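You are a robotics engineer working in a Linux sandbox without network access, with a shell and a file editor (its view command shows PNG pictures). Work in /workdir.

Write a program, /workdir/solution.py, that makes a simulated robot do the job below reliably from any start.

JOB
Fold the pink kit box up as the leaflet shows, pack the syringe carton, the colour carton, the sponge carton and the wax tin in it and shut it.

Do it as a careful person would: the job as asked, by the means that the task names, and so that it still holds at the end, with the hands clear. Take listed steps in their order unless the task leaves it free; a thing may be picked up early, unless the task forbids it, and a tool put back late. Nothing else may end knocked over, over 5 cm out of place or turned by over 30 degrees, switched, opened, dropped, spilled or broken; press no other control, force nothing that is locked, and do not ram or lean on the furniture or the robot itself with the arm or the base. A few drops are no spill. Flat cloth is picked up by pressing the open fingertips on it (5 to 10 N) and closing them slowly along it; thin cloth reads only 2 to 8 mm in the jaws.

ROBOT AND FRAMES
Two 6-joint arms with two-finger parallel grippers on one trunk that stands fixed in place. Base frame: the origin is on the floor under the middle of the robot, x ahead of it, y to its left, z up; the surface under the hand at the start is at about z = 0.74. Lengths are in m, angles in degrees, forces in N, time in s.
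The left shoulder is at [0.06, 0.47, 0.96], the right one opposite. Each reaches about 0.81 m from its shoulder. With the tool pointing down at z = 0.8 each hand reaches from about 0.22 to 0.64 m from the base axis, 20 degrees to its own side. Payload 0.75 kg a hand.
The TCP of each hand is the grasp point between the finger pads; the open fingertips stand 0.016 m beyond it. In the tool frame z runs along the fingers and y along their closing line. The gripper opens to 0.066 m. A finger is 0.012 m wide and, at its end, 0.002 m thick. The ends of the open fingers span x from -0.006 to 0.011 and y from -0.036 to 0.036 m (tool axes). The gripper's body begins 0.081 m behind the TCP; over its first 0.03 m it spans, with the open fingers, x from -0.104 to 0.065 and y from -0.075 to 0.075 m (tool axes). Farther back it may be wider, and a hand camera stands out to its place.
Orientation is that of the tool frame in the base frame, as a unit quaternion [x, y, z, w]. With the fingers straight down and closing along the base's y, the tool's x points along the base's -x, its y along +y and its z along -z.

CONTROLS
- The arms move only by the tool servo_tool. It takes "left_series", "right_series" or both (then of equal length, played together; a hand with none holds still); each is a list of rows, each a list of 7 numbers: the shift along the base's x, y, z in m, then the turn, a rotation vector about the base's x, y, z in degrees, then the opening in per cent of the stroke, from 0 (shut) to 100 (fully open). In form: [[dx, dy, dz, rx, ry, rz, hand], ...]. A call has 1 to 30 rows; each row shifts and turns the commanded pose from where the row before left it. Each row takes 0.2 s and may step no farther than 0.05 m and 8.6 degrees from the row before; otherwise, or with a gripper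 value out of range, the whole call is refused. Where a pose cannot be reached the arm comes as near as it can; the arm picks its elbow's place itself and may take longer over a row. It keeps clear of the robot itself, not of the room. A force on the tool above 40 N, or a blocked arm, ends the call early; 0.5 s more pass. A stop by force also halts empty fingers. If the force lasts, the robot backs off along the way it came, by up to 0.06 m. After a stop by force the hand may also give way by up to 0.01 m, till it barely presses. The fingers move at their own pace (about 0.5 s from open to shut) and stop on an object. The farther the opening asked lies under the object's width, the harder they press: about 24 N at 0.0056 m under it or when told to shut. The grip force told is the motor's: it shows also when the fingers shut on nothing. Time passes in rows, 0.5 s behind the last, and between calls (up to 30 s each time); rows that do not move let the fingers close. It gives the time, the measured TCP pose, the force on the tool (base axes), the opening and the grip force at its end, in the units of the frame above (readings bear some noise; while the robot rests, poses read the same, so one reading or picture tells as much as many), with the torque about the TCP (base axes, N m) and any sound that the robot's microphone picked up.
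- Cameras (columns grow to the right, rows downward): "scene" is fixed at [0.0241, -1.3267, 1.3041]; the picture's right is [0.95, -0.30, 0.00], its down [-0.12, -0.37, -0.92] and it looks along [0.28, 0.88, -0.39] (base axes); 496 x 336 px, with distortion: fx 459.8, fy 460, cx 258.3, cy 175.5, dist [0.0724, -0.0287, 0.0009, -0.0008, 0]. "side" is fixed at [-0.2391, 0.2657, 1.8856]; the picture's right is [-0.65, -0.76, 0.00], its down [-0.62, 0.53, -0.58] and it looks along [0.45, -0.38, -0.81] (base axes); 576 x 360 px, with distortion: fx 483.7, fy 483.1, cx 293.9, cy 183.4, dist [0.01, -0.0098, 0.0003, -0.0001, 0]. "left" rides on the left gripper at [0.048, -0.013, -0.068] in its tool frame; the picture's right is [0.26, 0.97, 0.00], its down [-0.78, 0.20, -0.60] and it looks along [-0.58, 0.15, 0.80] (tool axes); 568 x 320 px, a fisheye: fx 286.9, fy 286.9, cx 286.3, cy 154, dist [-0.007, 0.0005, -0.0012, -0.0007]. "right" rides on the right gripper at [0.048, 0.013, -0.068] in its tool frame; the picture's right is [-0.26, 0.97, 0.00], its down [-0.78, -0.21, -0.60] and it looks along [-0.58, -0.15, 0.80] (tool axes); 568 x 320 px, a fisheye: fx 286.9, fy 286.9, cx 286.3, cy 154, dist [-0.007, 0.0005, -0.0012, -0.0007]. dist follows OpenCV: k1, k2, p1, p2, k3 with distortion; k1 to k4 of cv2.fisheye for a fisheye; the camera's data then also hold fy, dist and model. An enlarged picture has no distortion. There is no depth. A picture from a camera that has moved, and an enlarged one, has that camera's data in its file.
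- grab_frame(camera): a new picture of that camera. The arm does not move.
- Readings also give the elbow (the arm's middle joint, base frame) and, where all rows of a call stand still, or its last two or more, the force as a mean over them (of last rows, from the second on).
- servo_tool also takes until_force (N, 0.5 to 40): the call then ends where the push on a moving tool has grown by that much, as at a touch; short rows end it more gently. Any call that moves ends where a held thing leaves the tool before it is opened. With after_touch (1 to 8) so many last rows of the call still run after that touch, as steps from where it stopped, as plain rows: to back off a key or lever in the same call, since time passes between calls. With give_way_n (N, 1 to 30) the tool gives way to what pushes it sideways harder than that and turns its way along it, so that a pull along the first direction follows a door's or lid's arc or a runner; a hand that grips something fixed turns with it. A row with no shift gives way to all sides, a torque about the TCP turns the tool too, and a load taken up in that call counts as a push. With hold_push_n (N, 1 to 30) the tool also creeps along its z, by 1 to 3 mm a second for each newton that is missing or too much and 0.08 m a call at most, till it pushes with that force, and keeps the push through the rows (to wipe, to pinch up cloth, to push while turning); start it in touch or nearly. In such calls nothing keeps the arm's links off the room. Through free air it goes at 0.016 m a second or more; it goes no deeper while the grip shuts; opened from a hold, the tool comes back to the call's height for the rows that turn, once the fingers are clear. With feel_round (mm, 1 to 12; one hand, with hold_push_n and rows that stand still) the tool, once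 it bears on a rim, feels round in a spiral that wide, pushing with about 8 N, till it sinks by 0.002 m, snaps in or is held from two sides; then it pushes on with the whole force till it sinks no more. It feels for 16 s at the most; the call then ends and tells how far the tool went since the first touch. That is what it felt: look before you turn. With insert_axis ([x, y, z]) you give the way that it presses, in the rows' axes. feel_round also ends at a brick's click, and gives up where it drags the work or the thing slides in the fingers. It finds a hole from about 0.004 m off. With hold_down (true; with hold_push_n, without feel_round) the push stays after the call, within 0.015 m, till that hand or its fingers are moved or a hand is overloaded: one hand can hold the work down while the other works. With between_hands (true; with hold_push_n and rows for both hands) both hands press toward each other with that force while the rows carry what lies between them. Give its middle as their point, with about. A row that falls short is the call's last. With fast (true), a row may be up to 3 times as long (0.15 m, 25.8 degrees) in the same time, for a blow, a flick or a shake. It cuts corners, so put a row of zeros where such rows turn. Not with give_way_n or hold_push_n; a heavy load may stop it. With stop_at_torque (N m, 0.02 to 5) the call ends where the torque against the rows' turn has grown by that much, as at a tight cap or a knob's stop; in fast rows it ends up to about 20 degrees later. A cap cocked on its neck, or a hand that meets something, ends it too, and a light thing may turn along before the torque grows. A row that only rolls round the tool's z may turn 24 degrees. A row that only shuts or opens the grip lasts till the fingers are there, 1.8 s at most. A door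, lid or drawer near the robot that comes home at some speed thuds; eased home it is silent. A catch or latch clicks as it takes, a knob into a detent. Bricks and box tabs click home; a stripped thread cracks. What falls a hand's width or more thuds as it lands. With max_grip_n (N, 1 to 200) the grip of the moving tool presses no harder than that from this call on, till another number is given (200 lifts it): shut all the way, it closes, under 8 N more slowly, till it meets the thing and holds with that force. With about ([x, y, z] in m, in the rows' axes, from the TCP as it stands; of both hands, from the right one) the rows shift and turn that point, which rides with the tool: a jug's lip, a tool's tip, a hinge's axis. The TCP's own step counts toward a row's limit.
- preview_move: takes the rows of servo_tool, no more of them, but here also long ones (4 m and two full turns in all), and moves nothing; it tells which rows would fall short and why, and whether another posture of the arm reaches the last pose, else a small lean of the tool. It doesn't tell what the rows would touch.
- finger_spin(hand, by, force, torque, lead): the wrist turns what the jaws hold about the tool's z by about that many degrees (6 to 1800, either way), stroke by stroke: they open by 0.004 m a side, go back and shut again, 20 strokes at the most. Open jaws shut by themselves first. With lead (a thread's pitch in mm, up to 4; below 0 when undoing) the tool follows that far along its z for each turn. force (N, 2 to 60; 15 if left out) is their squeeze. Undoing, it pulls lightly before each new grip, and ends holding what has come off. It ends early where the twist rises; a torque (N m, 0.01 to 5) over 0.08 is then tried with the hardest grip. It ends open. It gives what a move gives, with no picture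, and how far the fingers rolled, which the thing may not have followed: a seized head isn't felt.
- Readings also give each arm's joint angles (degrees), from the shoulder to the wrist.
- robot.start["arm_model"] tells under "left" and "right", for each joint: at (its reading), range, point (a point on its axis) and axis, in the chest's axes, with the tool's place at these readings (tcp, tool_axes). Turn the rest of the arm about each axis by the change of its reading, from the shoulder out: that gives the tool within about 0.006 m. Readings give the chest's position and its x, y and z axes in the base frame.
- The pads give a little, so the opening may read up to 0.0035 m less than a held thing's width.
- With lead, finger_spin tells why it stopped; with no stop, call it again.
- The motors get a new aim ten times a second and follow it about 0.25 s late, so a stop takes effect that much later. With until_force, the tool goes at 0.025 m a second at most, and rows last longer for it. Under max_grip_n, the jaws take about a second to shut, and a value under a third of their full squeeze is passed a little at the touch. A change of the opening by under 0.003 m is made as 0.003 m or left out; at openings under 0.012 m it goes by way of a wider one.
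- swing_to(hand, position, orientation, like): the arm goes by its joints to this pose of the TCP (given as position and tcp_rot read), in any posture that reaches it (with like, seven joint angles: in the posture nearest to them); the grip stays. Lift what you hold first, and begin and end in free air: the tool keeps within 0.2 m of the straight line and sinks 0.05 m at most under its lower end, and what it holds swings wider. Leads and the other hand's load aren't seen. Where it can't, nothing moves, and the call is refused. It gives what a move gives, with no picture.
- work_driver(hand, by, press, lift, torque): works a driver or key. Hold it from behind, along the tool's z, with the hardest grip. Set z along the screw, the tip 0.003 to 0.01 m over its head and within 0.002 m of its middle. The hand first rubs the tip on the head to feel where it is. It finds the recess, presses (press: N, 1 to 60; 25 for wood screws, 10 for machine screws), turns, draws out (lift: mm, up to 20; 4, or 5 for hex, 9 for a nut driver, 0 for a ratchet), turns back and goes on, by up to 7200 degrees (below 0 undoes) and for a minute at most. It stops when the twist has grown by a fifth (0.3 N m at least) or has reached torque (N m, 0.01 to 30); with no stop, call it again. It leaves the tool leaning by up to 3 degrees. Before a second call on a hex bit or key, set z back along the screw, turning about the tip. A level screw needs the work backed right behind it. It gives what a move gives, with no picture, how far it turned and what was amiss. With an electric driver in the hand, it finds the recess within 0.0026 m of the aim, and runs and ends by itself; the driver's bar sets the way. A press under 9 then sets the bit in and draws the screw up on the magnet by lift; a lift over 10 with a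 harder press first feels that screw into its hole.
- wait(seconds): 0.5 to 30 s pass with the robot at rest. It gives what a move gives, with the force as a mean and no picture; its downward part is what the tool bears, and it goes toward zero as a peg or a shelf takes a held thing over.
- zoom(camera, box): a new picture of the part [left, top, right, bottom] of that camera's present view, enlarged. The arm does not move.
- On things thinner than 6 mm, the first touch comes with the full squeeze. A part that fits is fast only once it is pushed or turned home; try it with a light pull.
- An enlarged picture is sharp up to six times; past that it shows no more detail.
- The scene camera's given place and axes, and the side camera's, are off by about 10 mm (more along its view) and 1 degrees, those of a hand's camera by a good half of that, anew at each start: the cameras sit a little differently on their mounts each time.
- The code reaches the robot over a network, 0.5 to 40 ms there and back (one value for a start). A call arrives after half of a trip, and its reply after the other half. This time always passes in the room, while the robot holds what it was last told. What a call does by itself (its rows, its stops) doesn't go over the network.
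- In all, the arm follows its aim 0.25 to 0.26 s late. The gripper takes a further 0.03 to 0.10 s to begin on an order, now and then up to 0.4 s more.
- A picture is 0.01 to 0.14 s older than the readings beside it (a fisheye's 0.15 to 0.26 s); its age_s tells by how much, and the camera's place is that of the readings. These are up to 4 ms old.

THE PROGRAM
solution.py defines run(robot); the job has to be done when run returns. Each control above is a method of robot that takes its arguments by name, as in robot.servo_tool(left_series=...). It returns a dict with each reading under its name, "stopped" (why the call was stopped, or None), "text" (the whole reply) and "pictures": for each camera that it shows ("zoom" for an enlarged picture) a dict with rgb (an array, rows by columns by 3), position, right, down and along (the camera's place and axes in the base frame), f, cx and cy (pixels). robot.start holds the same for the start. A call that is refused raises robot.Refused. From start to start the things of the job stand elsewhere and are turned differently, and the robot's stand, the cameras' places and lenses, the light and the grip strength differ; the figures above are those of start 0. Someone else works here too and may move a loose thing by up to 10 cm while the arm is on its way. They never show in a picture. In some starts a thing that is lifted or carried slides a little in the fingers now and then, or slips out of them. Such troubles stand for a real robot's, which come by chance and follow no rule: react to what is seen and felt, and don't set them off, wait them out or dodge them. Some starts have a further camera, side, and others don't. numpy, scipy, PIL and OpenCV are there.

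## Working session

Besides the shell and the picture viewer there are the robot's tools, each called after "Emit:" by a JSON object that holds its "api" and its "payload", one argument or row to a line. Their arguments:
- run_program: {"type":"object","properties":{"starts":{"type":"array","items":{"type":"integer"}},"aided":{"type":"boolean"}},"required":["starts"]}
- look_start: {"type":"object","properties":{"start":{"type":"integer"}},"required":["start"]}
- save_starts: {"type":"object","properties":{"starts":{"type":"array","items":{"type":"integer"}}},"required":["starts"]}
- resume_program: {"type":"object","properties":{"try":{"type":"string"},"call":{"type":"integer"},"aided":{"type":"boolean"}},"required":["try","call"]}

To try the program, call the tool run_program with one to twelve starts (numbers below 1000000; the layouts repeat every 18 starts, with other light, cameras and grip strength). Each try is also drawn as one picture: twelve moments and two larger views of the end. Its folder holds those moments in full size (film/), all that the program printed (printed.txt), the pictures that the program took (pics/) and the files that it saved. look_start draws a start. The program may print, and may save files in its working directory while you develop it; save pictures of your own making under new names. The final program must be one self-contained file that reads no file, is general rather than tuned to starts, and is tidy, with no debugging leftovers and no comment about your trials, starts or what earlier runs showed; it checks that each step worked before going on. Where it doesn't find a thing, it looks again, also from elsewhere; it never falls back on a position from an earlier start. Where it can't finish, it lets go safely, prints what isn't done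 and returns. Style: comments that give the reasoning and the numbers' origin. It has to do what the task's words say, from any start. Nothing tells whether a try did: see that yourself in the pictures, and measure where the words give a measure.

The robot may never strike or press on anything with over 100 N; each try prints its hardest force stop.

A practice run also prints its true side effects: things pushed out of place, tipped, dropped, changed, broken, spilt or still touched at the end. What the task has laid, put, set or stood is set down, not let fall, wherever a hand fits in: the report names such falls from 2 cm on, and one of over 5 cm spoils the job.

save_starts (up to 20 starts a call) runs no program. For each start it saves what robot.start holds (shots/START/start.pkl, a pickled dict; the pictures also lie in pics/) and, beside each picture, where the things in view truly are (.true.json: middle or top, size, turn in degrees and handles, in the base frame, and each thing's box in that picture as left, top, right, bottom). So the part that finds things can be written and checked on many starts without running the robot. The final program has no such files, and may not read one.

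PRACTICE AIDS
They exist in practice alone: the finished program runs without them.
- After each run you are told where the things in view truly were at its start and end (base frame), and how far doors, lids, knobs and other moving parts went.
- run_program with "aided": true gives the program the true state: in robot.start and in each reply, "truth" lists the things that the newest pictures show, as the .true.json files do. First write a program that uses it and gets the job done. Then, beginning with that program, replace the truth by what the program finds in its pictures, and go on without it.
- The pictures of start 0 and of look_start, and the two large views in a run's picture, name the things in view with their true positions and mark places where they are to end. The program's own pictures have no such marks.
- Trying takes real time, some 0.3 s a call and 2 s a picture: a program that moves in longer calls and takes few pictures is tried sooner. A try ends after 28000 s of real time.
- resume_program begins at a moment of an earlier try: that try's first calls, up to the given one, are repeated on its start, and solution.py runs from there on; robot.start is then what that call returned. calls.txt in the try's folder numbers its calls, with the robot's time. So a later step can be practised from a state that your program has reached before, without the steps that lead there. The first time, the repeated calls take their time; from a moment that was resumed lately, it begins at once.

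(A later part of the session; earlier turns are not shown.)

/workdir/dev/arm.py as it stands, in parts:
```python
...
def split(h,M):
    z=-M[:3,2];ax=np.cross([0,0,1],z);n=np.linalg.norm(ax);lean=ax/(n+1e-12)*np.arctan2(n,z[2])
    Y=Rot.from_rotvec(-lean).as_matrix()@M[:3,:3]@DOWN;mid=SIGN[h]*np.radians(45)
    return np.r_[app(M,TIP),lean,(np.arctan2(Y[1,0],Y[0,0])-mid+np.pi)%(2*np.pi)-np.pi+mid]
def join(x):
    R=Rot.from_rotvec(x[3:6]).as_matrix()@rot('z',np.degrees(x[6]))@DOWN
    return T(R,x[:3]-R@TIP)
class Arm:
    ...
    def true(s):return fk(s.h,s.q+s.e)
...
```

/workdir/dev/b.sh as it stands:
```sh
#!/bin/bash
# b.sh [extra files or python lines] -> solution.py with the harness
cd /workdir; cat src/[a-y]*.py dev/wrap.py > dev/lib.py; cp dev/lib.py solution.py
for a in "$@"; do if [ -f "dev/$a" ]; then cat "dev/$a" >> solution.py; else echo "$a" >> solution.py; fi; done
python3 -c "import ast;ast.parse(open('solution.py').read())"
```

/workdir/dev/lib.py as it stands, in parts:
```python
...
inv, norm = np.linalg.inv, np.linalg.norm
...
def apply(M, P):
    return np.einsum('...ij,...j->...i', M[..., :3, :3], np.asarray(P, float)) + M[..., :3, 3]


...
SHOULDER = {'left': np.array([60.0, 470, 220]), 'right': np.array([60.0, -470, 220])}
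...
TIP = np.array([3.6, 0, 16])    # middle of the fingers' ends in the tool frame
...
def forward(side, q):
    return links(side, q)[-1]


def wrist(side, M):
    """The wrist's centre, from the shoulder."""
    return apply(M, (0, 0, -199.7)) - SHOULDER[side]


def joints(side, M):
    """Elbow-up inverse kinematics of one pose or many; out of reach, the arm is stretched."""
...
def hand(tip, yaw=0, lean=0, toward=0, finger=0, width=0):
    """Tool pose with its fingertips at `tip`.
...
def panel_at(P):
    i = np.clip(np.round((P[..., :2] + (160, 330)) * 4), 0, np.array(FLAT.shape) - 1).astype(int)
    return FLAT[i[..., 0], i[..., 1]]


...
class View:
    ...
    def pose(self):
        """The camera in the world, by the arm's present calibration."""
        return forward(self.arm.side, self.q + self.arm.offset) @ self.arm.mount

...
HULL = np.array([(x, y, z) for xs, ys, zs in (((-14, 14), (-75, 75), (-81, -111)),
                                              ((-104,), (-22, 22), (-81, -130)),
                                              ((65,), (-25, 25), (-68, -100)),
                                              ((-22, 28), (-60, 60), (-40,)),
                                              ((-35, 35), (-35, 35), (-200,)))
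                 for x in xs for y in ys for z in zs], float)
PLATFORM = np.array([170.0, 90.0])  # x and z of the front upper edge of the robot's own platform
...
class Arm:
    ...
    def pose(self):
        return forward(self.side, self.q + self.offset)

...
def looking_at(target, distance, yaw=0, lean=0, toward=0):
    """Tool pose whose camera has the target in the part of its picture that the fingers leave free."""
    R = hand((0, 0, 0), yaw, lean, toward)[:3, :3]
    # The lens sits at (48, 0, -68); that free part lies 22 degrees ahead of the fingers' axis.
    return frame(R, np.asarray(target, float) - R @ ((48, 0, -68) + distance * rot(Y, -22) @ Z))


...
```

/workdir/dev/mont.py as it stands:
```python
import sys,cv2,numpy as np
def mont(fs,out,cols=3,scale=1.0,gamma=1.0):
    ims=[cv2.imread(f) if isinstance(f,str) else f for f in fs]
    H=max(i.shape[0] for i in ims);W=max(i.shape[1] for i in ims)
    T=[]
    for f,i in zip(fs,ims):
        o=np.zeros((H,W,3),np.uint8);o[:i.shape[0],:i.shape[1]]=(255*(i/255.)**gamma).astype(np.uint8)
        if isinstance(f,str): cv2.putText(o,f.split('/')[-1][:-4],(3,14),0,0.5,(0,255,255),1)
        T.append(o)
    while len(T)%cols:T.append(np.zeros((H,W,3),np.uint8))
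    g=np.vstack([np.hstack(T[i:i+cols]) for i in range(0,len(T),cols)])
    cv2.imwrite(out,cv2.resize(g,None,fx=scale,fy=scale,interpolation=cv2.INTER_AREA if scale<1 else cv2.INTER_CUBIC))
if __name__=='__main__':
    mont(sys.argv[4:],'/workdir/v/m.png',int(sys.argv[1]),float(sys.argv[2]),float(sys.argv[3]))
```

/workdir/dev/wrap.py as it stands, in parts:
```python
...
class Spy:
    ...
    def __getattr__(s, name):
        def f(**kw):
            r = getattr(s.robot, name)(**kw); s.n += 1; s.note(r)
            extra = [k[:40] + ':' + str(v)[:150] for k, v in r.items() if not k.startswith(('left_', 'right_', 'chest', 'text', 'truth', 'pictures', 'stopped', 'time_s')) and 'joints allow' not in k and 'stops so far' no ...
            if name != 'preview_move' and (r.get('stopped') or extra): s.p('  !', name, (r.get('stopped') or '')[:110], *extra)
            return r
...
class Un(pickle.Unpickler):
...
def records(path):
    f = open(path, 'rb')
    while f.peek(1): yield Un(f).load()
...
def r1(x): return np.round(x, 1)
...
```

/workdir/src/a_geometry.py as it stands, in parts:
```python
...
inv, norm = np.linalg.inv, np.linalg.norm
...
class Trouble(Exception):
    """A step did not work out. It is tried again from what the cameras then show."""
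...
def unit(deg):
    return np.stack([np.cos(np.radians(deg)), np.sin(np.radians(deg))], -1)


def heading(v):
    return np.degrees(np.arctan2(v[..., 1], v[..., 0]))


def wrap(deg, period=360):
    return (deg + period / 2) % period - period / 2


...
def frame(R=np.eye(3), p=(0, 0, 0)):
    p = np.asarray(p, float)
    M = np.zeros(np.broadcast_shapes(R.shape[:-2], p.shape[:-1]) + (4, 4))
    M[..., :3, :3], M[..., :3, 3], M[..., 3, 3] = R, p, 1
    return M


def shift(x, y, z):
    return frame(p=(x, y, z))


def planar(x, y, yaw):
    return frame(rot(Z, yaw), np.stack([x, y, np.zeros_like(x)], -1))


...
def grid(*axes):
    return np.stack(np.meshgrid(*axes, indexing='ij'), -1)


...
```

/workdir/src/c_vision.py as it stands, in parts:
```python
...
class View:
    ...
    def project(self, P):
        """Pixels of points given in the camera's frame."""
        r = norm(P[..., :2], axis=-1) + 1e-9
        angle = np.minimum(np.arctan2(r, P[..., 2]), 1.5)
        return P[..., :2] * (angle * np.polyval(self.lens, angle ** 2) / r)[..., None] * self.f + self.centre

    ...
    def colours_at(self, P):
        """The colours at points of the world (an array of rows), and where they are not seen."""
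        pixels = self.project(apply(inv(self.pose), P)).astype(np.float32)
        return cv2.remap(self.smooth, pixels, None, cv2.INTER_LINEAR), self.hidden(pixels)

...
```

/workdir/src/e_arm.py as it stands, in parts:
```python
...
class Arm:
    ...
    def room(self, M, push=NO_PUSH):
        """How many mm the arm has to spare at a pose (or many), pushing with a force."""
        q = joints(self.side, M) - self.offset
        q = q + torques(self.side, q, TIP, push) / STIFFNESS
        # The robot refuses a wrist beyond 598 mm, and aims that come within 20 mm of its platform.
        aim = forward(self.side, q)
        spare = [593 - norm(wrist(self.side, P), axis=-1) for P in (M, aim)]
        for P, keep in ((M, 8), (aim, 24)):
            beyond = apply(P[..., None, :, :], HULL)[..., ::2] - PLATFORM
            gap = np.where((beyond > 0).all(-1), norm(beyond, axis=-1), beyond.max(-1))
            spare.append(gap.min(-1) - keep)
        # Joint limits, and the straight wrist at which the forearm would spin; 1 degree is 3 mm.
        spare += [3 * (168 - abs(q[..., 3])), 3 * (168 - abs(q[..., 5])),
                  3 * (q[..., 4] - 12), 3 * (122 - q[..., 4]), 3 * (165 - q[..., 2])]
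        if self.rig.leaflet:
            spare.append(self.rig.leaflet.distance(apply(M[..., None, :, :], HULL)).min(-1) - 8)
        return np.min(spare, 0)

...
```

Emit:
{"api": "run_program", "payload": {
  "starts": [12,11,16,7],
  "aided": true
}}

```text
start 12: the program ran to its end; ended at 59 s after 34 calls; force stops 0; side effects: none; picture: runs/054_start12/film.png
truly, at the start (base frame, m): pink kit box middle [0.264, -0.184, 0.741], turned -170.0 degrees; syringe carton middle [0.368, 0.061, 0.749], turned 7.0 degrees; pink kit box inside top [0.264, -0.185, 0.743], turned -170.0 degrees; colour carton middle [0.359, 0.231, 0.749], turned 80.0 degrees; sponge carton middle [0.495, 0.06, 0.749], turned 150.0 degrees; wax tin middle [0.243, 0.14, 0.749], turned -43.0 degrees; pink kit box left side middle [0.377, -0.164, 0.741], turned to 0.0 degrees (shut 90.0, open 0.0); pink kit box left back ear middle [0.394, -0.262, 0.741], turned to 0.0 degrees (shut 90.0, open 0.0); pink kit box left front ear middle [0.36, -0.063, 0.741], turned to -0.0 degrees (shut 90.0, open 0.0); pink kit box back wall middle [0.28, -0.282, 0.741], turned to -0.0 degrees (shut 90.0, open 0.0); pink kit box front wall middle [0.247, -0.085, 0.741], turned to -0.0 degrees (shut 90.0, open 0.0); pink kit box left lid wing middle [0.4, -0.361, 0.741], turned to 0.0 degrees (shut 90.0, open 0.0); box leaflet middle [0.606, -0.316, 0.873], turned -90.0 degrees; pink kit box wall top middle [0.242, -0.058, 0.741], turned to -0.0 degrees (shut 90.0, open 0.0); pink kit box lid middle [0.296, -0.376, 0.741], turned to 0.0 degrees (shut 90.0, open 0.0); pink kit box inner wall middle [0.238, -0.032, 0.741], turned to 0.0 degrees (shut 90.0, open 0.0)
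truly, at the end (base frame, m): pink kit box middle [0.264, -0.184, 0.741], turned -170.0 degrees; syringe carton middle [0.368, 0.061, 0.749], turned 7.0 degrees; pink kit box inside top [0.264, -0.185, 0.743], turned -170.0 degrees; colour carton middle [0.359, 0.231, 0.749], turned 80.0 degrees; sponge carton middle [0.495, 0.06, 0.749], turned 150.0 degrees; wax tin middle [0.243, 0.14, 0.749], turned -43.0 degrees; pink kit box lid flap middle [0.312, -0.465, 0.741], turned to 0.0 degrees (shut 90.0, open 0.0); pink kit box lid middle [0.296, -0.376, 0.741], turned to 0.0 degrees (shut 90.0, open 0.0); pink kit box back wall middle [0.28, -0.282, 0.741], turned to -0.0 degrees (shut 90.0, open 0.0); pink kit box left lid wing middle [0.4, -0.361, 0.741], turned to 0.0 degrees (shut 90.0, open 0.0); pink kit box left back ear middle [0.394, -0.262, 0.741], turned to 0.0 degrees (shut 90.0, open 0.0)
truly, parts that move: pink kit box left side turns from 90 (shut) to 0 (open) degrees: 0 at the start, 0 to 0 on the way, 0 at the end; pink kit box left back ear turns from 90 (shut) to 0 (open) degrees: 0 at the start, 0 to 0 on the way, 0 at the end; pink kit box left front ear turns from 90 (shut) to 0 (open) degrees: -0 at the start, -0 to -0 on the way, -0 at the end; pink kit box back wall turns from 90 (shut) to 0 (open) degrees: -0 at the start, -0 to -0 on the way, -0 at the end; pink kit box front wall turns from 90 (shut) to 0 (open) degrees: -0 at the start, -0 to -0 on the way, -0 at the end; pink kit box left lid wing turns from 90 (shut) to 0 (open) degrees: 0 at the start, 0 to 0 on the way, 0 at the end; pink kit box wall top turns from 90 (shut) to 0 (open) degrees: -0 at the start, -0 to -0 on the way, -0 at the end; pink kit box lid turns from 90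 (shut) to 0 (open) degrees: 0 at the start, 0 to 0 on the way, 0 at the end

start 11: the program ran to its end; ended at 90 s after 71 calls; force stops 0; side effects: none; picture: runs/054_start11/film.png
truly, at the start (base frame, m): pink kit box middle [0.423, -0.326, 0.741], turned -170.0 degrees; syringe carton middle [0.595, -0.037, 0.749], turned 103.0 degrees; pink kit box inside top [0.423, -0.328, 0.743], turned -170.0 degrees; colour carton middle [0.301, 0.006, 0.749], turned 42.0 degrees; sponge carton middle [0.461, 0.106, 0.749], turned -52.0 degrees; wax tin middle [0.418, -0.091, 0.749], turned -168.0 degrees; pink kit box right side middle [0.309, -0.346, 0.741], turned to 0.0 degrees (shut 90.0, open 0.0); pink kit box front wall middle [0.405, -0.227, 0.741], turned to -0.0 degrees (shut 90.0, open 0.0); pink kit box right front ear middle [0.292, -0.245, 0.741], turned to -0.0 degrees (shut 90.0, open 0.0); pink kit box wall top middle [0.401, -0.201, 0.741], turned to -0.0 degrees (shut 90.0, open 0.0); pink kit box inner wall middle [0.396, -0.175, 0.741], turned to 0.0 degrees (shut 90.0, open 0.0); pink kit box back wall middle [0.44, -0.425, 0.741], turned to -0.0 degrees (shut 90.0, open 0.0); pink kit box right back ear middle [0.327, -0.444, 0.741], turned to 0.0 degrees (shut 90.0, open 0.0); pink kit box left side middle [0.536, -0.306, 0.741], turned to 0.0 degrees (shut 90.0, open 0.0); pink kit box left front ear middle [0.518, -0.205, 0.741], turned to -0.0 degrees (shut 90.0, open 0.0); pink kit box left back ear middle [0.553, -0.404, 0.741], turned to 0.0 degrees (shut 90.0, open 0.0)
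truly, at the end (base frame, m): pink kit box middle [0.423, -0.326, 0.741], turned -170.0 degrees; syringe carton middle [0.595, -0.037, 0.749], turned 103.0 degrees; pink kit box inside top [0.423, -0.328, 0.743], turned -170.0 degrees; colour carton middle [0.301, 0.006, 0.749], turned 42.0 degrees; sponge carton middle [0.461, 0.106, 0.749], turned -52.0 degrees; wax tin middle [0.418, -0.091, 0.749], turned -168.0 degrees; pink kit box right side middle [0.309, -0.346, 0.741], turned to 0.0 degrees (shut 90.0, open 0.0); pink kit box right back ear middle [0.327, -0.444, 0.741], turned to 0.0 degrees (shut 90.0, open 0.0); pink kit box right front ear middle [0.292, -0.245, 0.741], turned to -0.0 degrees (shut 90.0, open 0.0); pink kit box back wall middle [0.44, -0.425, 0.741], turned to -0.0 degrees (shut 90.0, open 0.0); pink kit box right lid wing middle [0.354, -0.54, 0.741], turned to 0.0 degrees (shut 90.0, open 0.0); pink kit box front wall middle [0.405, -0.227, 0.741], turned to -0.0 degrees (shut 90.0, open 0.0); pink kit box wall top middle [0.401, -0.201, 0.741], turned to -0.0 degrees (shut 90.0, open 0.0); pink kit box lid middle [0.457, -0.518, 0.741], turned to 0.0 degrees (shut 90.0, open 0.0); pink kit box inner wall middle [0.396, -0.175, 0.741], turned to 0.0 degrees (shut 90.0, open 0.0); pink kit box left side middle [0.536, -0.306, 0.741], turned to 0.0 degrees (shut 90.0, open 0.0)
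truly, parts that move: pink kit box right side turns from 90 (shut) to 0 (open) degrees: 0 at the start, 0 to 0 on the way, 0 at the end; pink kit box front wall turns from 90 (shut) to 0 (open) degrees: -0 at the start, -0 to -0 on the way, -0 at the end; pink kit box right front ear turns from 90 (shut) to 0 (open) degrees: -0 at the start, -0 to -0 on the way, -0 at the end; pink kit box wall top turns from 90 (shut) to 0 (open) degrees: -0 at the start, -0 to -0 on the way, -0 at the end; pink kit box inner wall turns from 90 (shut) to 0 (open) degrees: 0 at the start, 0 to 0 on the way, 0 at the end; pink kit box back wall turns from 90 (shut) to 0 (open) degrees: -0 at the start, -0 to -0 on the way, -0 at the end; pink kit box right back ear turns from 90 (shut) to 0 (open) degrees: 0 at the start, 0 to 0 on the way, 0 at the end; pink kit box left side turns from 90 (shut) to 0 (open) degrees: 0 at the start, 0 to 0 on the way, 0 at the end

start 16: the program ran to its end; ended at 93 s after 71 calls; force stops 0; side effects: none; picture: runs/054_start16/film.png
truly, at the start (base frame, m): pink kit box middle [0.519, -0.245, 0.741], turned -173.0 degrees; syringe carton middle [0.361, 0.03, 0.749], turned -85.0 degrees; pink kit box inside top [0.519, -0.246, 0.743], turned -173.0 degrees; colour carton middle [0.587, 0.065, 0.749], turned -157.0 degrees; sponge carton middle [0.269, -0.155, 0.749], turned 130.0 degrees; wax tin middle [0.245, 0.058, 0.749], turned -98.0 degrees; pink kit box right back ear middle [0.416, -0.357, 0.741], turned to 0.0 degrees (shut 90.0, open 0.0); pink kit box right side middle [0.404, -0.258, 0.741], turned to 0.0 degrees (shut 90.0, open 0.0); pink kit box back wall middle [0.53, -0.344, 0.741], turned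 to -0.0 degrees (shut 90.0, open 0.0); pink kit box right lid wing middle [0.437, -0.454, 0.741], turned to 0.0 degrees (shut 90.0, open 0.0); pink kit box lid middle [0.541, -0.439, 0.741], turned to 0.0 degrees (shut 90.0, open 0.0); pink kit box right front ear middle [0.393, -0.156, 0.741], turned to -0.0 degrees (shut 90.0, open 0.0); pink kit box inner wall middle [0.501, -0.092, 0.741], turned to 0.0 degrees (shut 90.0, open 0.0); pink kit box front wall middle [0.507, -0.145, 0.741], turned to -0.0 degrees (shut 90.0, open 0.0); pink kit box left back ear middle [0.644, -0.331, 0.741], turned to 0.0 degrees (shut 90.0, open 0.0); pink kit box wall top middle [0.504, -0.118, 0.741], turned to -0.0 degrees (shut 90.0, open 0.0)
truly, at the end (base frame, m): pink kit box middle [0.519, -0.245, 0.741], turned -173.0 degrees; syringe carton middle [0.361, 0.03, 0.749], turned -85.0 degrees; pink kit box inside top [0.519, -0.246, 0.743], turned -173.0 degrees; colour carton middle [0.587, 0.065, 0.749], turned -157.0 degrees; sponge carton middle [0.269, -0.155, 0.749], turned 130.0 degrees; wax tin middle [0.245, 0.058, 0.749], turned -98.0 degrees; pink kit box right back ear middle [0.416, -0.357, 0.741], turned to 0.0 degrees (shut 90.0, open 0.0); pink kit box right lid wing middle [0.437, -0.454, 0.741], turned to 0.0 degrees (shut 90.0, open 0.0); pink kit box right side middle [0.404, -0.258, 0.741], turned to 0.0 degrees (shut 90.0, open 0.0); pink kit box back wall middle [0.53, -0.344, 0.741], turned to -0.0 degrees (shut 90.0, open 0.0); pink kit box right front ear middle [0.393, -0.156, 0.741], turned to -0.0 degrees (shut 90.0, open 0.0); pink kit box lid middle [0.541, -0.439, 0.741], turned to 0.0 degrees (shut 90.0, open 0.0); pink kit box lid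 flap middle [0.551, -0.529, 0.741], turned to 0.0 degrees (shut 90.0, open 0.0); pink kit box front wall middle [0.507, -0.145, 0.741], turned to -0.0 degrees (shut 90.0, open 0.0); pink kit box wall top middle [0.504, -0.118, 0.741], turned to -0.0 degrees (shut 90.0, open 0.0); pink kit box left back ear middle [0.644, -0.331, 0.741], turned to 0.0 degrees (shut 90.0, open 0.0)
truly, parts that move: pink kit box right back ear turns from 90 (shut) to 0 (open) degrees: 0 at the start, 0 to 0 on the way, 0 at the end; pink kit box right side turns from 90 (shut) to 0 (open) degrees: 0 at the start, 0 to 0 on the way, 0 at the end; pink kit box back wall turns from 90 (shut) to 0 (open) degrees: -0 at the start, -0 to -0 on the way, -0 at the end; pink kit box right lid wing turns from 90 (shut) to 0 (open) degrees: 0 at the start, 0 to 0 on the way, 0 at the end; pink kit box lid turns from 90 (shut) to 0 (open) degrees: 0 at the start, 0 to 0 on the way, 0 at the end; pink kit box right front ear turns from 90 (shut) to 0 (open) degrees: -0 at the start, -0 to -0 on the way, -0 at the end; pink kit box inner wall turns from 90 (shut) to 0 (open) degrees: 0 at the start, 0 to 0 on the way, 0 at the end; pink kit box front wall turns from 90 (shut) to 0 (open) degrees: -0 at the start, -0 to -0 on the way, -0 at the end

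start 7: the program ran to its end; ended at 96 s after 71 calls; force stops 0; side effects: none; picture: runs/054_start7/film.png
truly, at the start (base frame, m): pink kit box middle [0.453, -0.033, 0.741], turned 180.0 degrees; syringe carton middle [0.672, 0.168, 0.749], turned -37.0 degrees; pink kit box inside top [0.453, -0.035, 0.743], turned 180.0 degrees; colour carton middle [0.555, 0.218, 0.749], turned 170.0 degrees; sponge carton middle [0.391, 0.209, 0.749], turned -117.0 degrees; wax tin middle [0.622, 0.294, 0.749], turned -87.0 degrees; pink kit box inner wall middle [0.454, 0.121, 0.741], turned to 0.0 degrees (shut 90.0, open 0.0); pink kit box right side middle [0.337, -0.032, 0.741], turned to 0.0 degrees (shut 90.0, open 0.0); pink kit box right back ear middle [0.337, -0.132, 0.741], turned to 0.0 degrees (shut 90.0, open 0.0); pink kit box wall top middle [0.453, 0.094, 0.741], turned to -0.0 degrees (shut 90.0, open 0.0); pink kit box right front ear middle [0.338, 0.07, 0.741], turned to -0.0 degrees (shut 90.0, open 0.0); pink kit box front wall middle [0.453, 0.067, 0.741], turned to -0.0 degrees (shut 90.0, open 0.0); pink kit box right lid wing middle [0.346, -0.231, 0.741], turned to 0.0 degrees (shut 90.0, open 0.0); pink kit box back wall middle [0.452, -0.133, 0.741], turned to -0.0 degrees (shut 90.0, open 0.0); pink kit box lid middle [0.451, -0.228, 0.741], turned to 0.0 degrees (shut 90.0, open 0.0); pink kit box left front ear middle [0.568, 0.069, 0.741], turned to -0.0 degrees (shut 90.0, open 0.0)
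truly, at the end (base frame, m): pink kit box middle [0.453, -0.033, 0.741], turned 180.0 degrees; syringe carton middle [0.672, 0.168, 0.749], turned -37.0 degrees; pink kit box inside top [0.453, -0.035, 0.743], turned 180.0 degrees; colour carton middle [0.555, 0.218, 0.749], turned 170.0 degrees; sponge carton middle [0.391, 0.209, 0.749], turned -117.0 degrees; wax tin middle [0.622, 0.294, 0.749], turned -87.0 degrees; pink kit box right lid wing middle [0.346, -0.231, 0.741], turned to 0.0 degrees (shut 90.0, open 0.0); pink kit box lid flap middle [0.451, -0.319, 0.741], turned to 0.0 degrees (shut 90.0, open 0.0); pink kit box lid middle [0.451, -0.228, 0.741], turned to 0.0 degrees (shut 90.0, open 0.0); pink kit box right back ear middle [0.337, -0.132, 0.741], turned to 0.0 degrees (shut 90.0, open 0.0); pink kit box right front ear middle [0.338, 0.07, 0.741], turned to -0.0 degrees (shut 90.0, open 0.0); pink kit box inner wall middle [0.454, 0.121, 0.741], turned to 0.0 degrees (shut 90.0, open 0.0); pink kit box back wall middle [0.452, -0.133, 0.741], turned to -0.0 degrees (shut 90.0, open 0.0); pink kit box wall top middle [0.453, 0.094, 0.741], turned to -0.0 degrees (shut 90.0, open 0.0); pink kit box left lid wing middle [0.556, -0.232, 0.741], turned to 0.0 degrees (shut 90.0, open 0.0); pink kit box front wall middle [0.453, 0.067, 0.741], turned to -0.0 degrees (shut 90.0, open 0.0)
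truly, parts that move: pink kit box inner wall turns from 90 (shut) to 0 (open) degrees: 0 at the start, 0 to 0 on the way, 0 at the end; pink kit box right side turns from 90 (shut) to 0 (open) degrees: 0 at the start, 0 to 0 on the way, 0 at the end; pink kit box right back ear turns from 90 (shut) to 0 (open) degrees: 0 at the start, 0 to 0 on the way, 0 at the end; pink kit box wall top turns from 90 (shut) to 0 (open) degrees: -0 at the start, -0 to -0 on the way, -0 at the end; pink kit box right front ear turns from 90 (shut) to 0 (open) degrees: -0 at the start, -0 to -0 on the way, -0 at the end; pink kit box front wall turns from 90 (shut) to 0 (open) degrees: -0 at the start, -0 to -0 on the way, -0 at the end; pink kit box right lid wing turns from 90 (shut) to 0 (open) degrees: 0 at the start, 0 to 0 on the way, 0 at the end; pink kit box back wall turns from 90 (shut) to 0 (open) degrees: -0 at the start, -0 to -0 on the way, -0 at the end
```

```bash
cd /workdir/dev; cat > o.sh <<'E'
#!/bin/bash
# o.sh [grep pattern] [width] [run] : out.txt of the newest run call
n=${3:-$(ls /workdir/runs | tail -1 | cut -c1-3)}
for d in /workdir/runs/${n}*; do echo "== $(basename $d)"; sed -e 's/  */ /g' -e 's/\[ /[/g' -e 's/\. / /g' -e 's/\.\]/]/g' $d/out.txt | grep -E "${1:-.}" | cut -c1-${2:-170}; done
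E
./o.sh
```

```text
== 054_start11
0 STEP 0 survey t=0 cpu=0
4 ! grab_frame taken:
6 ! grab_frame taken:
8 ! grab_frame taken:
10 ! grab_frame taken:
13 ! grab_frame taken:
15 ! grab_frame taken:
17 ! grab_frame taken:
19 ! grab_frame taken:
22 ! grab_frame taken:
24 ! grab_frame taken:
26 ! grab_frame taken:
28 ! grab_frame taken:
30 ! grab_frame taken:
32 ! grab_frame taken:
35 ! grab_frame taken:
37 ! grab_frame taken:
39 ! grab_frame taken:
41 ! grab_frame taken:
43 ! grab_frame taken:
45 ! grab_frame taken:
46 END t=90 cpu=6
46 box [417.9 -326.7 10.1] err [-5.1 0.2 0.1] 16 [1, 1, 1, 1, 1, 1, 1, 1, 1, 1, 0, 0, 0, 0, 0, 0]
46 [0.7 -0.2 -0.1 -2.5 1 -2.2 -0.1 -0.4 0.1 -0.2 0 -0.1] [0.1 -0.1 0.2 -0.2 1.1 -3.1 -0.1 0.1 -0.1 0.1 0.1 0 ]
46 [2.1 1.1 2 0.8 2.2 2.9 2.9 2.2 1.7 1.5 2 1 3 1.5 1.1 1.9 1.3 1.8
 1.6 1.4]
== 054_start12
0 STEP 0 survey t=0 cpu=0
4 ! grab_frame taken:
6 ! grab_frame taken:
8 ! grab_frame taken:
10 ! grab_frame taken:
13 ! grab_frame taken:
15 ! grab_frame taken:
17 ! grab_frame taken:
19 ! grab_frame taken:
22 ! grab_frame taken:
24 ! grab_frame taken:
26 ! grab_frame taken:
28 ! grab_frame taken:
30 ! grab_frame taken:
32 ! grab_frame taken:
33 ! servo_tool right hand out of reach, approached as f:row 4 (row 4: the arm would meet the robot's body; short by 0.021 m and 7.0 degrees)
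34 ! servo_tool right hand out of reach, approached as f:row 6 (row 6: the arm would meet the robot's body; short by 0.02 m and 6.0 degrees)
34 EXC e 954, in run
 job.attempt(step) if hasattr(job, 'attempt') else step()
 ~~~~^^
 File "solution.py", line 837, in survey
 self.calibrate(arm)
 ~~~~~~~~~~~~~~^^^^^
 File "solution.py", line 871, in calibrate
 arm.travel(M, 120, OPEN)
 ~~~~~~~~~~^^^^^^^^^^^^^^
 File "solution.py", line 719, in travel
 self.reach([M] if near else [*over, M], opening, within, step=35, turn=7)
 ~~~~~~~~~~^^^^^^^^^^^^^^^^^^^^^^^^^^^^^^^^^^^^^^^^^^^^^^^^^^^^^^^^^^^^^^^
 File "solution.py", line 702, in reach
 raise Trouble('the %s arm was stopped: %s' % (self.side, stopped))
<run_path>.Trouble: the right arm was stopped: it fell short
== 054_start16
0 STEP 0 survey t=0 cpu=0
4 ! grab_frame taken:
6 ! grab_frame taken:
8 ! grab_frame taken:
10 ! grab_frame taken:
13 ! grab_frame taken:
15 ! grab_frame taken:
17 ! grab_frame taken:
19 ! grab_frame taken:
22 ! grab_frame taken:
24 ! grab_frame taken:
26 ! grab_frame taken:
28 ! grab_frame taken:
30 ! grab_frame taken:
32 ! grab_frame taken:
35 ! grab_frame taken:
37 ! grab_frame taken:
39 ! grab_frame taken:
41 ! grab_frame taken:
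43 ! grab_frame taken:
45 ! grab_frame taken:
46 END t=93 cpu=6
46 box [514.2 -244.2 6.6] err [-4.6 1.3 -0.4] 16 [1, 1, 1, 1, 1, 1, 1, 1, 1, 1, 0, 0, 0, 0, 0, 0]
46 [-0.2 0.1 -0.1 0.2 0.6 3 -0 -0.2 0 -0.1 -0 -0.1] [-0.2 -0.1 0.3 1.1 0.9 -1.9 -0.2 0.2 -0.1 0.1 0.1 0 ]
46 [1.8 0.7 1.4 0.8 2.5 3.9 1.4 1.9 1.8 1.4 1.4 1 1.9 1.8 1.4 2.1 1.4 1.5
 2.8 1.6]
== 054_start7
0 STEP 0 survey t=0 cpu=0
4 ! grab_frame taken:
6 ! grab_frame taken:
8 ! grab_frame taken:
10 ! grab_frame taken:
13 ! grab_frame taken:
15 ! grab_frame taken:
17 ! grab_frame taken:
19 ! grab_frame taken:
22 ! grab_frame taken:
24 ! grab_frame taken:
26 ! grab_frame taken:
28 ! grab_frame taken:
30 ! grab_frame taken:
32 ! grab_frame taken:
35 ! grab_frame taken:
37 ! grab_frame taken:
39 ! grab_frame taken:
41 ! grab_frame taken:
43 ! grab_frame taken:
45 ! grab_frame taken:
46 END t=95 cpu=6
46 box [453.3 -34 -0.5] err [0.3 -1 -0.5] 16 [1, 1, 0, 1, 1, 1, 1, 1, 1, 1, 0, 0, 0, 0, 0, 0]
46 [-1.6 0.8 -0.7 3.4 -0.9 0.7 -0.1 0.4 -0.2 0.2 0.1 0.1] [0.4 -0.1 0.2 -0.6 -0.7 -2.2 -0.2 -0 -0.1 0 0.1 -0 ]
46 [2.4 1.3 1.4 0.7 2.5 2.5 3 2.5 1.3 1.8 1.5 1.1 1.8 1.8 1.2 2.8 2.2 3.4
 2.4 4 ]
```

```bash
cd /workdir/dev; sed -i "s/'stopped', 'time_s'))/'stopped', 'time_s', 'taken'))/" wrap.py; ./b.sh; cat > t_b.py <<'E'
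from lib import *
import glob
def load(p):return Un(open(p,'rb')).load()
job=load('/workdir/runs/054_start12/sx.pkl')[0];a=job.right;print(r1(apply(a.pose,TIP)),r1(wrist('right',a.pose)),r1(a.q))
M=job.box.pose@looking_at((0,-140,0),330,60,35,-100);print(r1(apply(M,TIP)),r1(wrist('right',M)),r1(joints('right',M)))
D=[x for d in glob.glob('/workdir/runs/054*') for r in records(d+'/data.pkl') if r[0]=='keep' for x in r[2]]
out=[]
for yaw,lean,tw,z,x in D:
    M=hand((x+3.5,-200,z),yaw,lean,tw);b=apply(M,HULL)[:,::2]-PLATFORM;g=np.where((b>0).all(-1),norm(b,axis=-1),b.max(-1));i=g.argmin()
    out.append((round(g[i]),*HULL[i].astype(int),round(yaw),round(lean),round(tw),round(z),x,*np.round(b[i]).astype(int)))
for o in sorted(out)[::-1][:14]+sorted(out)[:5]:print(*o)
print(len(out),np.percentile([o[0] for o in out],[10,50,90]))
E
python3 t_b.py
```

```text
[ 161.7 -522.   164.5] [  55.3 -162.2  124.1] [ -71.2  -25.2  150.4   22.3   81.  -100.7]
[ 255.3 -511.1  139.1] [ 196.3 -162.1   97.8] [ -39.5   -4.4  137.8   27.6   72.7 -124. ]
6 -14 75 -111 102 17 -154 -7 272 -2 6
6 -14 -75 -81 -96 5 -129 4 251 3 6
5 14 -75 -81 -75 9 106 -23 251 5 -20
5 -14 75 -81 97 24 159 19 279 5 -12
4 65 -25 -68 -1 8 -23 4 188 -29 4
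4 65 -25 -68 -9 5 -151 16 209 -29 4
4 28 -60 -40 -68 9 -100 9 237 4 -27
4 14 75 -81 86 38 -103 16 258 4 -11
4 14 75 -81 78 17 -101 -5 251 4 -5
4 14 -75 -81 -67 9 -169 0 258 4 -6
4 -14 75 -81 101 9 -136 -14 258 4 -16
4 -14 -75 -81 -107 2 116 -2 244 -1 4
3 28 60 -40 68 4 -14 12 230 3 -18
3 28 -60 -40 -86 3 65 18 230 3 -16
-15 65 -25 -68 -21 38 -81 -23 209 -15 -41
-11 65 -25 -68 -24 7 157 -19 230 -11 -32
-8 65 25 -68 7 5 37 -5 216 -8 -8
-8 65 25 -68 25 3 -114 0 223 -12 -8
-7 65 -25 -68 -14 6 51 -5 216 -10 -7
71 [-6.  0.  4.]
```

```bash
cd /workdir/src; python3 - <<'E'
s=open('e_arm.py').read()
s=s.replace("""        # The robot refuses a wrist beyond 598 mm, and aims that come within 20 mm of its platform.
        aim = forward(self.side, q)
        spare = [593 - norm(wrist(self.side, P), axis=-1) for P in (M, aim)]
        for P, keep in ((M, 8), (aim, 24)):
""","""        # By preview_move, the robot refuses aims with the wrist beyond 598 mm, with the hand near
        # the arm's own foot, or with HULL within 6 mm of PLATFORM.
        aim = forward(self.side, q)
        spare = [593 - norm(wrist(self.side, P), axis=-1) for P in (M, aim)]
        spare.append(norm((apply(M[..., None, :, :], HULL) - SHOULDER[self.side])[..., :2], axis=-1).min(-1) - 140)
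        for P, keep in ((M, 0), (aim, 9)):
""")
open('e_arm.py','w').write(s)
E
cd ../dev; ./b.sh; cat > tl.py <<'E'
from lib import *
from mont import mont
import glob
def load(p):return Un(open(glob.glob('/workdir/runs/'+p)[0],'rb')).load()
E
python3 - <<'E'
from tl import *
job=load('054_start11/s1.pkl')[0]
mont([v.rgb[...,::-1] for v in job.views[:9]],'/workdir/v/m.png',3,0.72,0.9)
E
```

```text
(no output)
```

View /workdir/v/m.png

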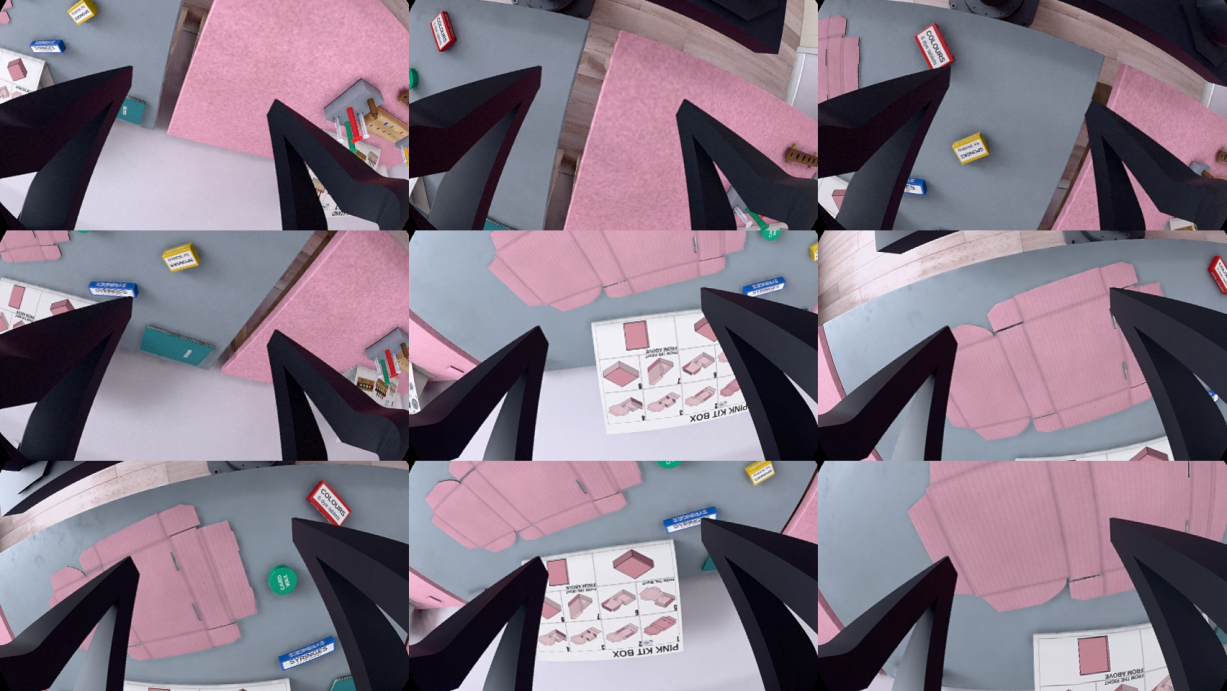

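```bash
cd /workdir/src; grep -h -o '"name": "box leaflet"[^}]*' ../shots/12/pics/*.true.json | head -1; python3 -c "
import json,glob
for f in glob.glob('/workdir/shots/12/pics/*.true.json'):
    d=json.load(open(f))
    print([t for t in d['things'] if 'leaf' in t['name']])
" | sort -u | tail -1
cat > d_things.py <<'E'
# ------------------------------------------------------------------- the other things on the table

class Item:
    """One of the four things to pack, told from the others by its colour and its size."""

    def __init__(self, name, size, hue, saturation, slot, grips):
        self.name, self.size, self.hue, self.saturation = name, np.array(size, float), hue, saturation
        self.slot, self.grips = slot, grips
        self.round = size[0] == size[1]
        self.pose = None  # of the middle of its underside, x along its length

    def outline(self, size=None):
        """Its corners on the table, in its own frame."""
        a, b, _ = (self.size if size is None else size) / 2
        if self.round:
            return np.c_[a * unit(np.arange(0, 360, 15)), np.zeros(24)]
        return np.array([(a, b, 0), (-a, b, 0), (-a, -b, 0), (a, -b, 0)])

    def sightings(self, view, floor=0.0):
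        """(misfit in mm, pose) for each patch of its colour, were it the item lying at a height."""
        hue, saturation, value = cv2.split(cv2.cvtColor(view.smooth / 255, cv2.COLOR_RGB2HSV))
        mask = np.uint8((abs(wrap(hue - self.hue)) < 14) & (saturation > self.saturation) & (value > 0.16)
                        & ~view.blind)
        # A white label covers most of the top, so the coloured parts have to be joined up.
        count, patches = cv2.connectedComponents(cv2.dilate(mask, np.ones((13, 13))))
        eye, ways = view.pose[:3, 3], unit(np.arange(0, 360, 10))
        beside_robot = cv2.dilate(np.uint8(view.blind), np.ones((3, 3))) > 0
        found = []
        for k in range(1, count):
            pixels = np.argwhere((patches == k) & (mask > 0))[:, ::-1]
            rays = view.rays(pixels)
            if len(pixels) < 60 or rays[:, 2].max() > -0.35:
                continue
            # The patch's shadow on the table, lit from the lens, must reach as far in each
            # direction as that of the item's bottom and top, unless the fingers cut it off there.
            shadow = (eye + rays * (floor - eye[2]) / rays[:, 2:])[:, :2] @ ways.T
            rim = pixels[shadow.argmax(0)]
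            whole = ~beside_robot[rim[:, 1], rim[:, 0]]
            grow = (eye[2] - floor) / (eye[2] - floor - self.size[2])

            def misfit(x):
                bottom = apply(planar(*x[:3]), self.outline())[:, :2]
                both = np.r_[bottom, eye[:2] + (bottom - eye[:2]) * grow]
                over = shadow.max(0) - (both @ ways.T).max(0) - x[3]
                return np.r_[np.where(whole | (over > 0), over, 0), 3 * x[3]]

            middle = shadow.mean(0)[[0, 9]]
            start = min(([*middle, yaw, 0] for yaw in range(0, 180, 15)), key=lambda x: misfit(x).std())
            best = least_squares(misfit, start, max_nfev=20)
            cut = 1 - whole.mean()
            found.append((np.sqrt((best.fun ** 2).mean()) + 8 * cut, shift(0, 0, floor) @ planar(*best.x[:3])))
        return found


def kit_items():
    """Sizes as measured on pictures. A slot is (u, v, heading of the length) in the box; the slots
    leave 6 mm or more round each thing. Grips are the headings of the closing line in the thing's
    own frame that fit the jaws, the one used for packing first.
    """
    return [Item('colour carton', (72, 42, 19), 357, 0.62, (0, 20, 90), (90,)),
            Item('syringe carton', (125, 30, 19), 215, 0.5, (0, -49, 0), (90,)),
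            Item('wax tin', (48, 48, 19), 160, 0.5, (-51, 12, 0), (90, 0, 45, 135)),
            Item('sponge carton', (56, 40, 19), 48, 0.5, (50, 10, 90), (0, 90))]


class Leaflet:
    """The leaning sheet behind the blank, found by triangulating its print."""

    SIZE = (430, 310)  # width, and height along the sheet, measured on pictures

    def __init__(self, views):
        P = self._raised_points(views)
        rng, best = np.random.default_rng(0), np.zeros(len(P), bool)
        for _ in range(400 if len(P) > 3 else 0):
            a, b, c = P[rng.choice(len(P), 3, replace=False)]
            n = np.cross(b - a, c - a)
            n *= -np.sign(n[0]) / (norm(n) + 1e-9)
            on = abs((P - a) @ n) < 3
            if n[0] < -0.5 and 0.1 < n[2] < 0.8 and on.sum() > best.sum():
                best = on
        if best.sum() < 25:
            raise Trouble('the leaflet was not found')
        P = P[best]
        n = np.linalg.svd(P - P.mean(0), full_matrices=False)[2][2]
        n *= -np.sign(n[0])
        along = np.cross(n, Z) / norm(n[:2])
        up = np.cross(along, n)
        foot = P.mean(0) - up * P[:, 2].mean() / up[2]
        ends = np.sort((P - foot) @ along)[[2, -3]]
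        # If only a part of the print was seen, the rest of the sheet may lie to either side.
        self.half = max(self.SIZE[0] - 25 - np.ptp(ends) / 2, np.ptp(ends) / 2 + 20)
        self.pose = frame(np.c_[along, up, n], foot + along * ends.mean())

    @staticmethod
    def _raised_points(views):
        sift, matcher, features, points = cv2.SIFT_create(), cv2.BFMatcher(), [], [np.zeros((0, 3))]
        for view in views:
            keys, looks = sift.detectAndCompute(cv2.cvtColor(view.rgb, cv2.COLOR_RGB2GRAY), np.uint8(~view.blind))
            if len(keys) > 10:
                features.append((view.pose[:3, 3], view.rays(np.array([k.pt for k in keys])), looks))
        for (a, rays_a, looks_a), (b, rays_b, looks_b) in itertools.combinations(features, 2):
            pairs = [(m.queryIdx, m.trainIdx) for m, second in matcher.knnMatch(looks_a, looks_b, 2)
                     if m.distance < 0.8 * second.distance]
            i, j = np.array(pairs, int).reshape(-1, 2).T
            n = np.cross(rays_a[i], rays_b[j])
            spread = norm(n, axis=1) + 1e-9
            P = a + rays_a[i] * ((np.cross(b - a, rays_b[j]) * n).sum(1) / spread ** 2)[:, None]
            meet = (abs(n @ (b - a)) / spread < 3) & (spread > 0.15)
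            points.append(P[meet & (P > (350, -750, 25)).all(1) & (P < (950, 250, 400)).all(1)])
        return np.concatenate(points)

    def distance(self, P):
        """How far points are from the sheet and the stand behind it."""
        x, y, z = np.moveaxis(apply(inv(self.pose), P), -1, 0)
        beyond = np.stack([abs(x) - self.half, y - self.SIZE[1], z], -1)
        return norm(np.maximum(beyond, 0), axis=-1) + np.minimum(beyond.max(-1), 0)


class TableMap:
    """Where the table top is bare, in cells of 4 mm."""

    CELLS = grid(np.arange(120, 760, 4), np.arange(-700, 520, 4), [0])[:, :, 0].astype(float)

    def __init__(self, views, box, items):
        covered = panel_at(apply(inv(box.pose), self.CELLS)) >= 0
        ring = (cv2.dilate(np.uint8(covered), np.ones((13, 13))) > cv2.dilate(np.uint8(covered), np.ones((5, 5))))
        votes = np.zeros(covered.shape)
        for arm in {view.arm for view in views}:
            seen = []
            for view in (v for v in views if v.arm is arm):
                colours, hidden = view.colours_at(self.CELLS)
                sight = view.pose[:3, 3] - self.CELLS
                steep = sight[..., 2] / norm(sight, axis=-1)
                total = colours.sum(-1, keepdims=True) + 1
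                seen.append((np.concatenate([colours / total, np.log(total)], -1), ~hidden * (steep > 0.4) * steep ** 2))
            # Each camera has a colour cast of its own; the table's colour is that round the blank.
            samples = np.concatenate([colours[ring & (weight > 0)] for colours, weight in seen])
            for colours, weight in seen if len(samples) else ():
                off = abs(colours - np.median(samples, 0))
                votes += weight * np.where((off[..., :3].max(-1) < 0.028) & (off[..., 3] < 0.8), 1, -1)
        # The blank and the four things will not stay; under and right beside them is table.
        bare = np.uint8((votes > 0) | (cv2.dilate(np.uint8(covered), np.ones((5, 5))) > 0))
        for item in items:
            corners = apply(item.pose, item.outline(item.size + 40))
            cv2.fillPoly(bare, [np.round((corners - self.CELLS[0, 0])[:, 1::-1] / 4).astype(np.int32)], 1)
        bare = cv2.medianBlur(bare, 5)
        self.spare = 4 * cv2.distanceTransform(bare, cv2.DIST_L2, 3)

    def room(self, P):
        """How far points are from the nearest place that is not bare table."""
        i = np.clip(np.round((P - self.CELLS[0, 0])[..., :2] / 4), 0, np.array(self.spare.shape) - 1).astype(int)
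        return self.spare[i[..., 0], i[..., 1]]


E
cd ../dev; ./b.sh; cat > t_c.py <<'E'
from tl import *
ims=[]
for p in sys.argv[1:]:
    job,n,truth,_=load(p);items=kit_items();t=time.time();print(p)
    for it in items:
        T=truth[it.name];o=[]
        for v in job.views:
            for m,M in it.sightings(v):
                if m<6:o.append((m,norm(v.pose[:3,3]-M[:3,3]),M))
        o.sort(key=lambda x:x[0]);it.pose=o[0][2]
        print(' ',it.name[:3],' | '.join('%.1f d%d (%.0f %.0f %.0f)'%(m,d,M[0,3]-T['centre'][0]*1000,M[1,3]-T['centre'][1]*1000,0 if it.round else wrap(heading(M[:,0])-T['yaw'],180)) for m,d,M in o[:5]),len(o))
    t1=time.time();L=Leaflet(job.views);print('  leaflet',r1(L.pose[:3,3]),r1(heading(L.pose[:,0])),r1(np.degrees(np.arcsin(L.pose[2,2]))),r1(L.half),r1(t1-t),r1(time.time()-t1))
    tm=TableMap(job.views,job.box,items);im=cv2.cvtColor(np.uint8(np.where(tm.spare>0,90+np.minimum(tm.spare*2,160),0)),cv2.COLOR_GRAY2BGR);im[L.distance(tm.CELLS)<3]//=np.uint8([2,2,1]);im[L.distance(tm.CELLS)<3,2]=200
    for it in items:cv2.polylines(im,[np.round((apply(it.pose,it.outline())-tm.CELLS[0,0])[:,1::-1]/4).astype(np.int32)],True,(0,160,0))
    im[panel_at(apply(inv(job.box.pose),tm.CELLS))>=0]=(200,150,255);ims.append(im[::-1,::-1])
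    v=job.views[4];c=v.project(apply(inv(v.pose)@L.pose,[(-215,0,0),(215,0,0),(215,310,0),(-215,310,0)]))
mont(ims,'/workdir/v/m.png',4,1.0)
E
python3 t_c.py 054_start12/sx.pkl 054_start11/s1.pkl 054_start16/s1.pkl 054_start7/s1.pkl
```

```text
"name": "box leaflet", "centre": [0.606, -0.316, 0.873], "size": [0.42, 0.193, 0.265], "yaw": -90.0, "tilt": 0, "foot_top_z": [0.74, 1.005], "box": [-31, 90, 138, 227]
[{'name': 'box leaflet', 'centre': [0.606, -0.316, 0.873], 'size': [0.42, 0.193, 0.265], 'yaw': -90.0, 'tilt': 0, 'foot_top_z': [0.74, 1.005], 'box': [67, 123, 448, 372]}]
054_start12/sx.pkl
  col 0.9 d370 (-7 -1 1) 1
  syr 0.7 d354 (-6 -2 0) | 2.2 d438 (1 -4 1) | 5.5 d411 (-7 -0 1) | 6.0 d552 (-4 -0 1) 4
  wax 0.5 d341 (-7 -2 0) | 2.0 d449 (-6 -4 0) | 5.3 d387 (-1 -6 0) 3
  spo 1.6 d413 (-7 -1 1) | 1.7 d489 (2 -6 3) | 1.9 d406 (-7 -0 0) | 4.1 d457 (-12 -1 2) 4
  leaflet [ 501.  -292.6    0. ] 90.3 30.5 230.0 0.4 0.4
054_start11/s1.pkl
  col 3.2 d295 (-6 -3 -0) | 4.0 d373 (-8 -1 2) 2
  syr 4.0 d377 (-9 2 -6) | 4.4 d486 (-7 -1 2) | 4.5 d412 (-14 -2 -2) | 4.9 d478 (-15 -1 -3) | 5.0 d602 (-8 3 -8) 6
  wax 0.6 d364 (-5 -0 0) | 0.7 d249 (-5 -2 0) | 0.7 d325 (-4 -2 0) | 0.7 d271 (-5 -2 0) | 0.8 d338 (-5 -2 0) 9
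  spo 1.0 d390 (-4 -2 -1) | 1.4 d392 (-5 -2 -1) | 3.4 d452 (-3 -1 -1) 3
  leaflet [ 652.4 -276.1    0. ] 87.7 30.1 212.8 0.5 0.5
054_start16/s1.pkl
  col 1.2 d304 (-3 0 0) | 1.3 d276 (-5 -1 -0) | 1.9 d330 (-6 -2 -0) | 3.9 d461 (-6 0 2) 4
  syr 1.4 d263 (-4 -1 0) | 4.3 d210 (-4 -1 0) | 4.4 d154 (1 0 -5) | 4.7 d244 (-4 0 0) | 4.7 d368 (2 -2 5) 5
  wax 4.3 d444 (2 4 0) | 4.7 d413 (-5 1 0) | 6.0 d555 (-6 4 0) 3Traceback (most recent call last):
  File "/workdir/dev/t_c.py", line 10, in <module>
    o.sort(key=lambda x:x[0]);it.pose=o[0][2]
                                      ~^^^
IndexError: list index out of range
```

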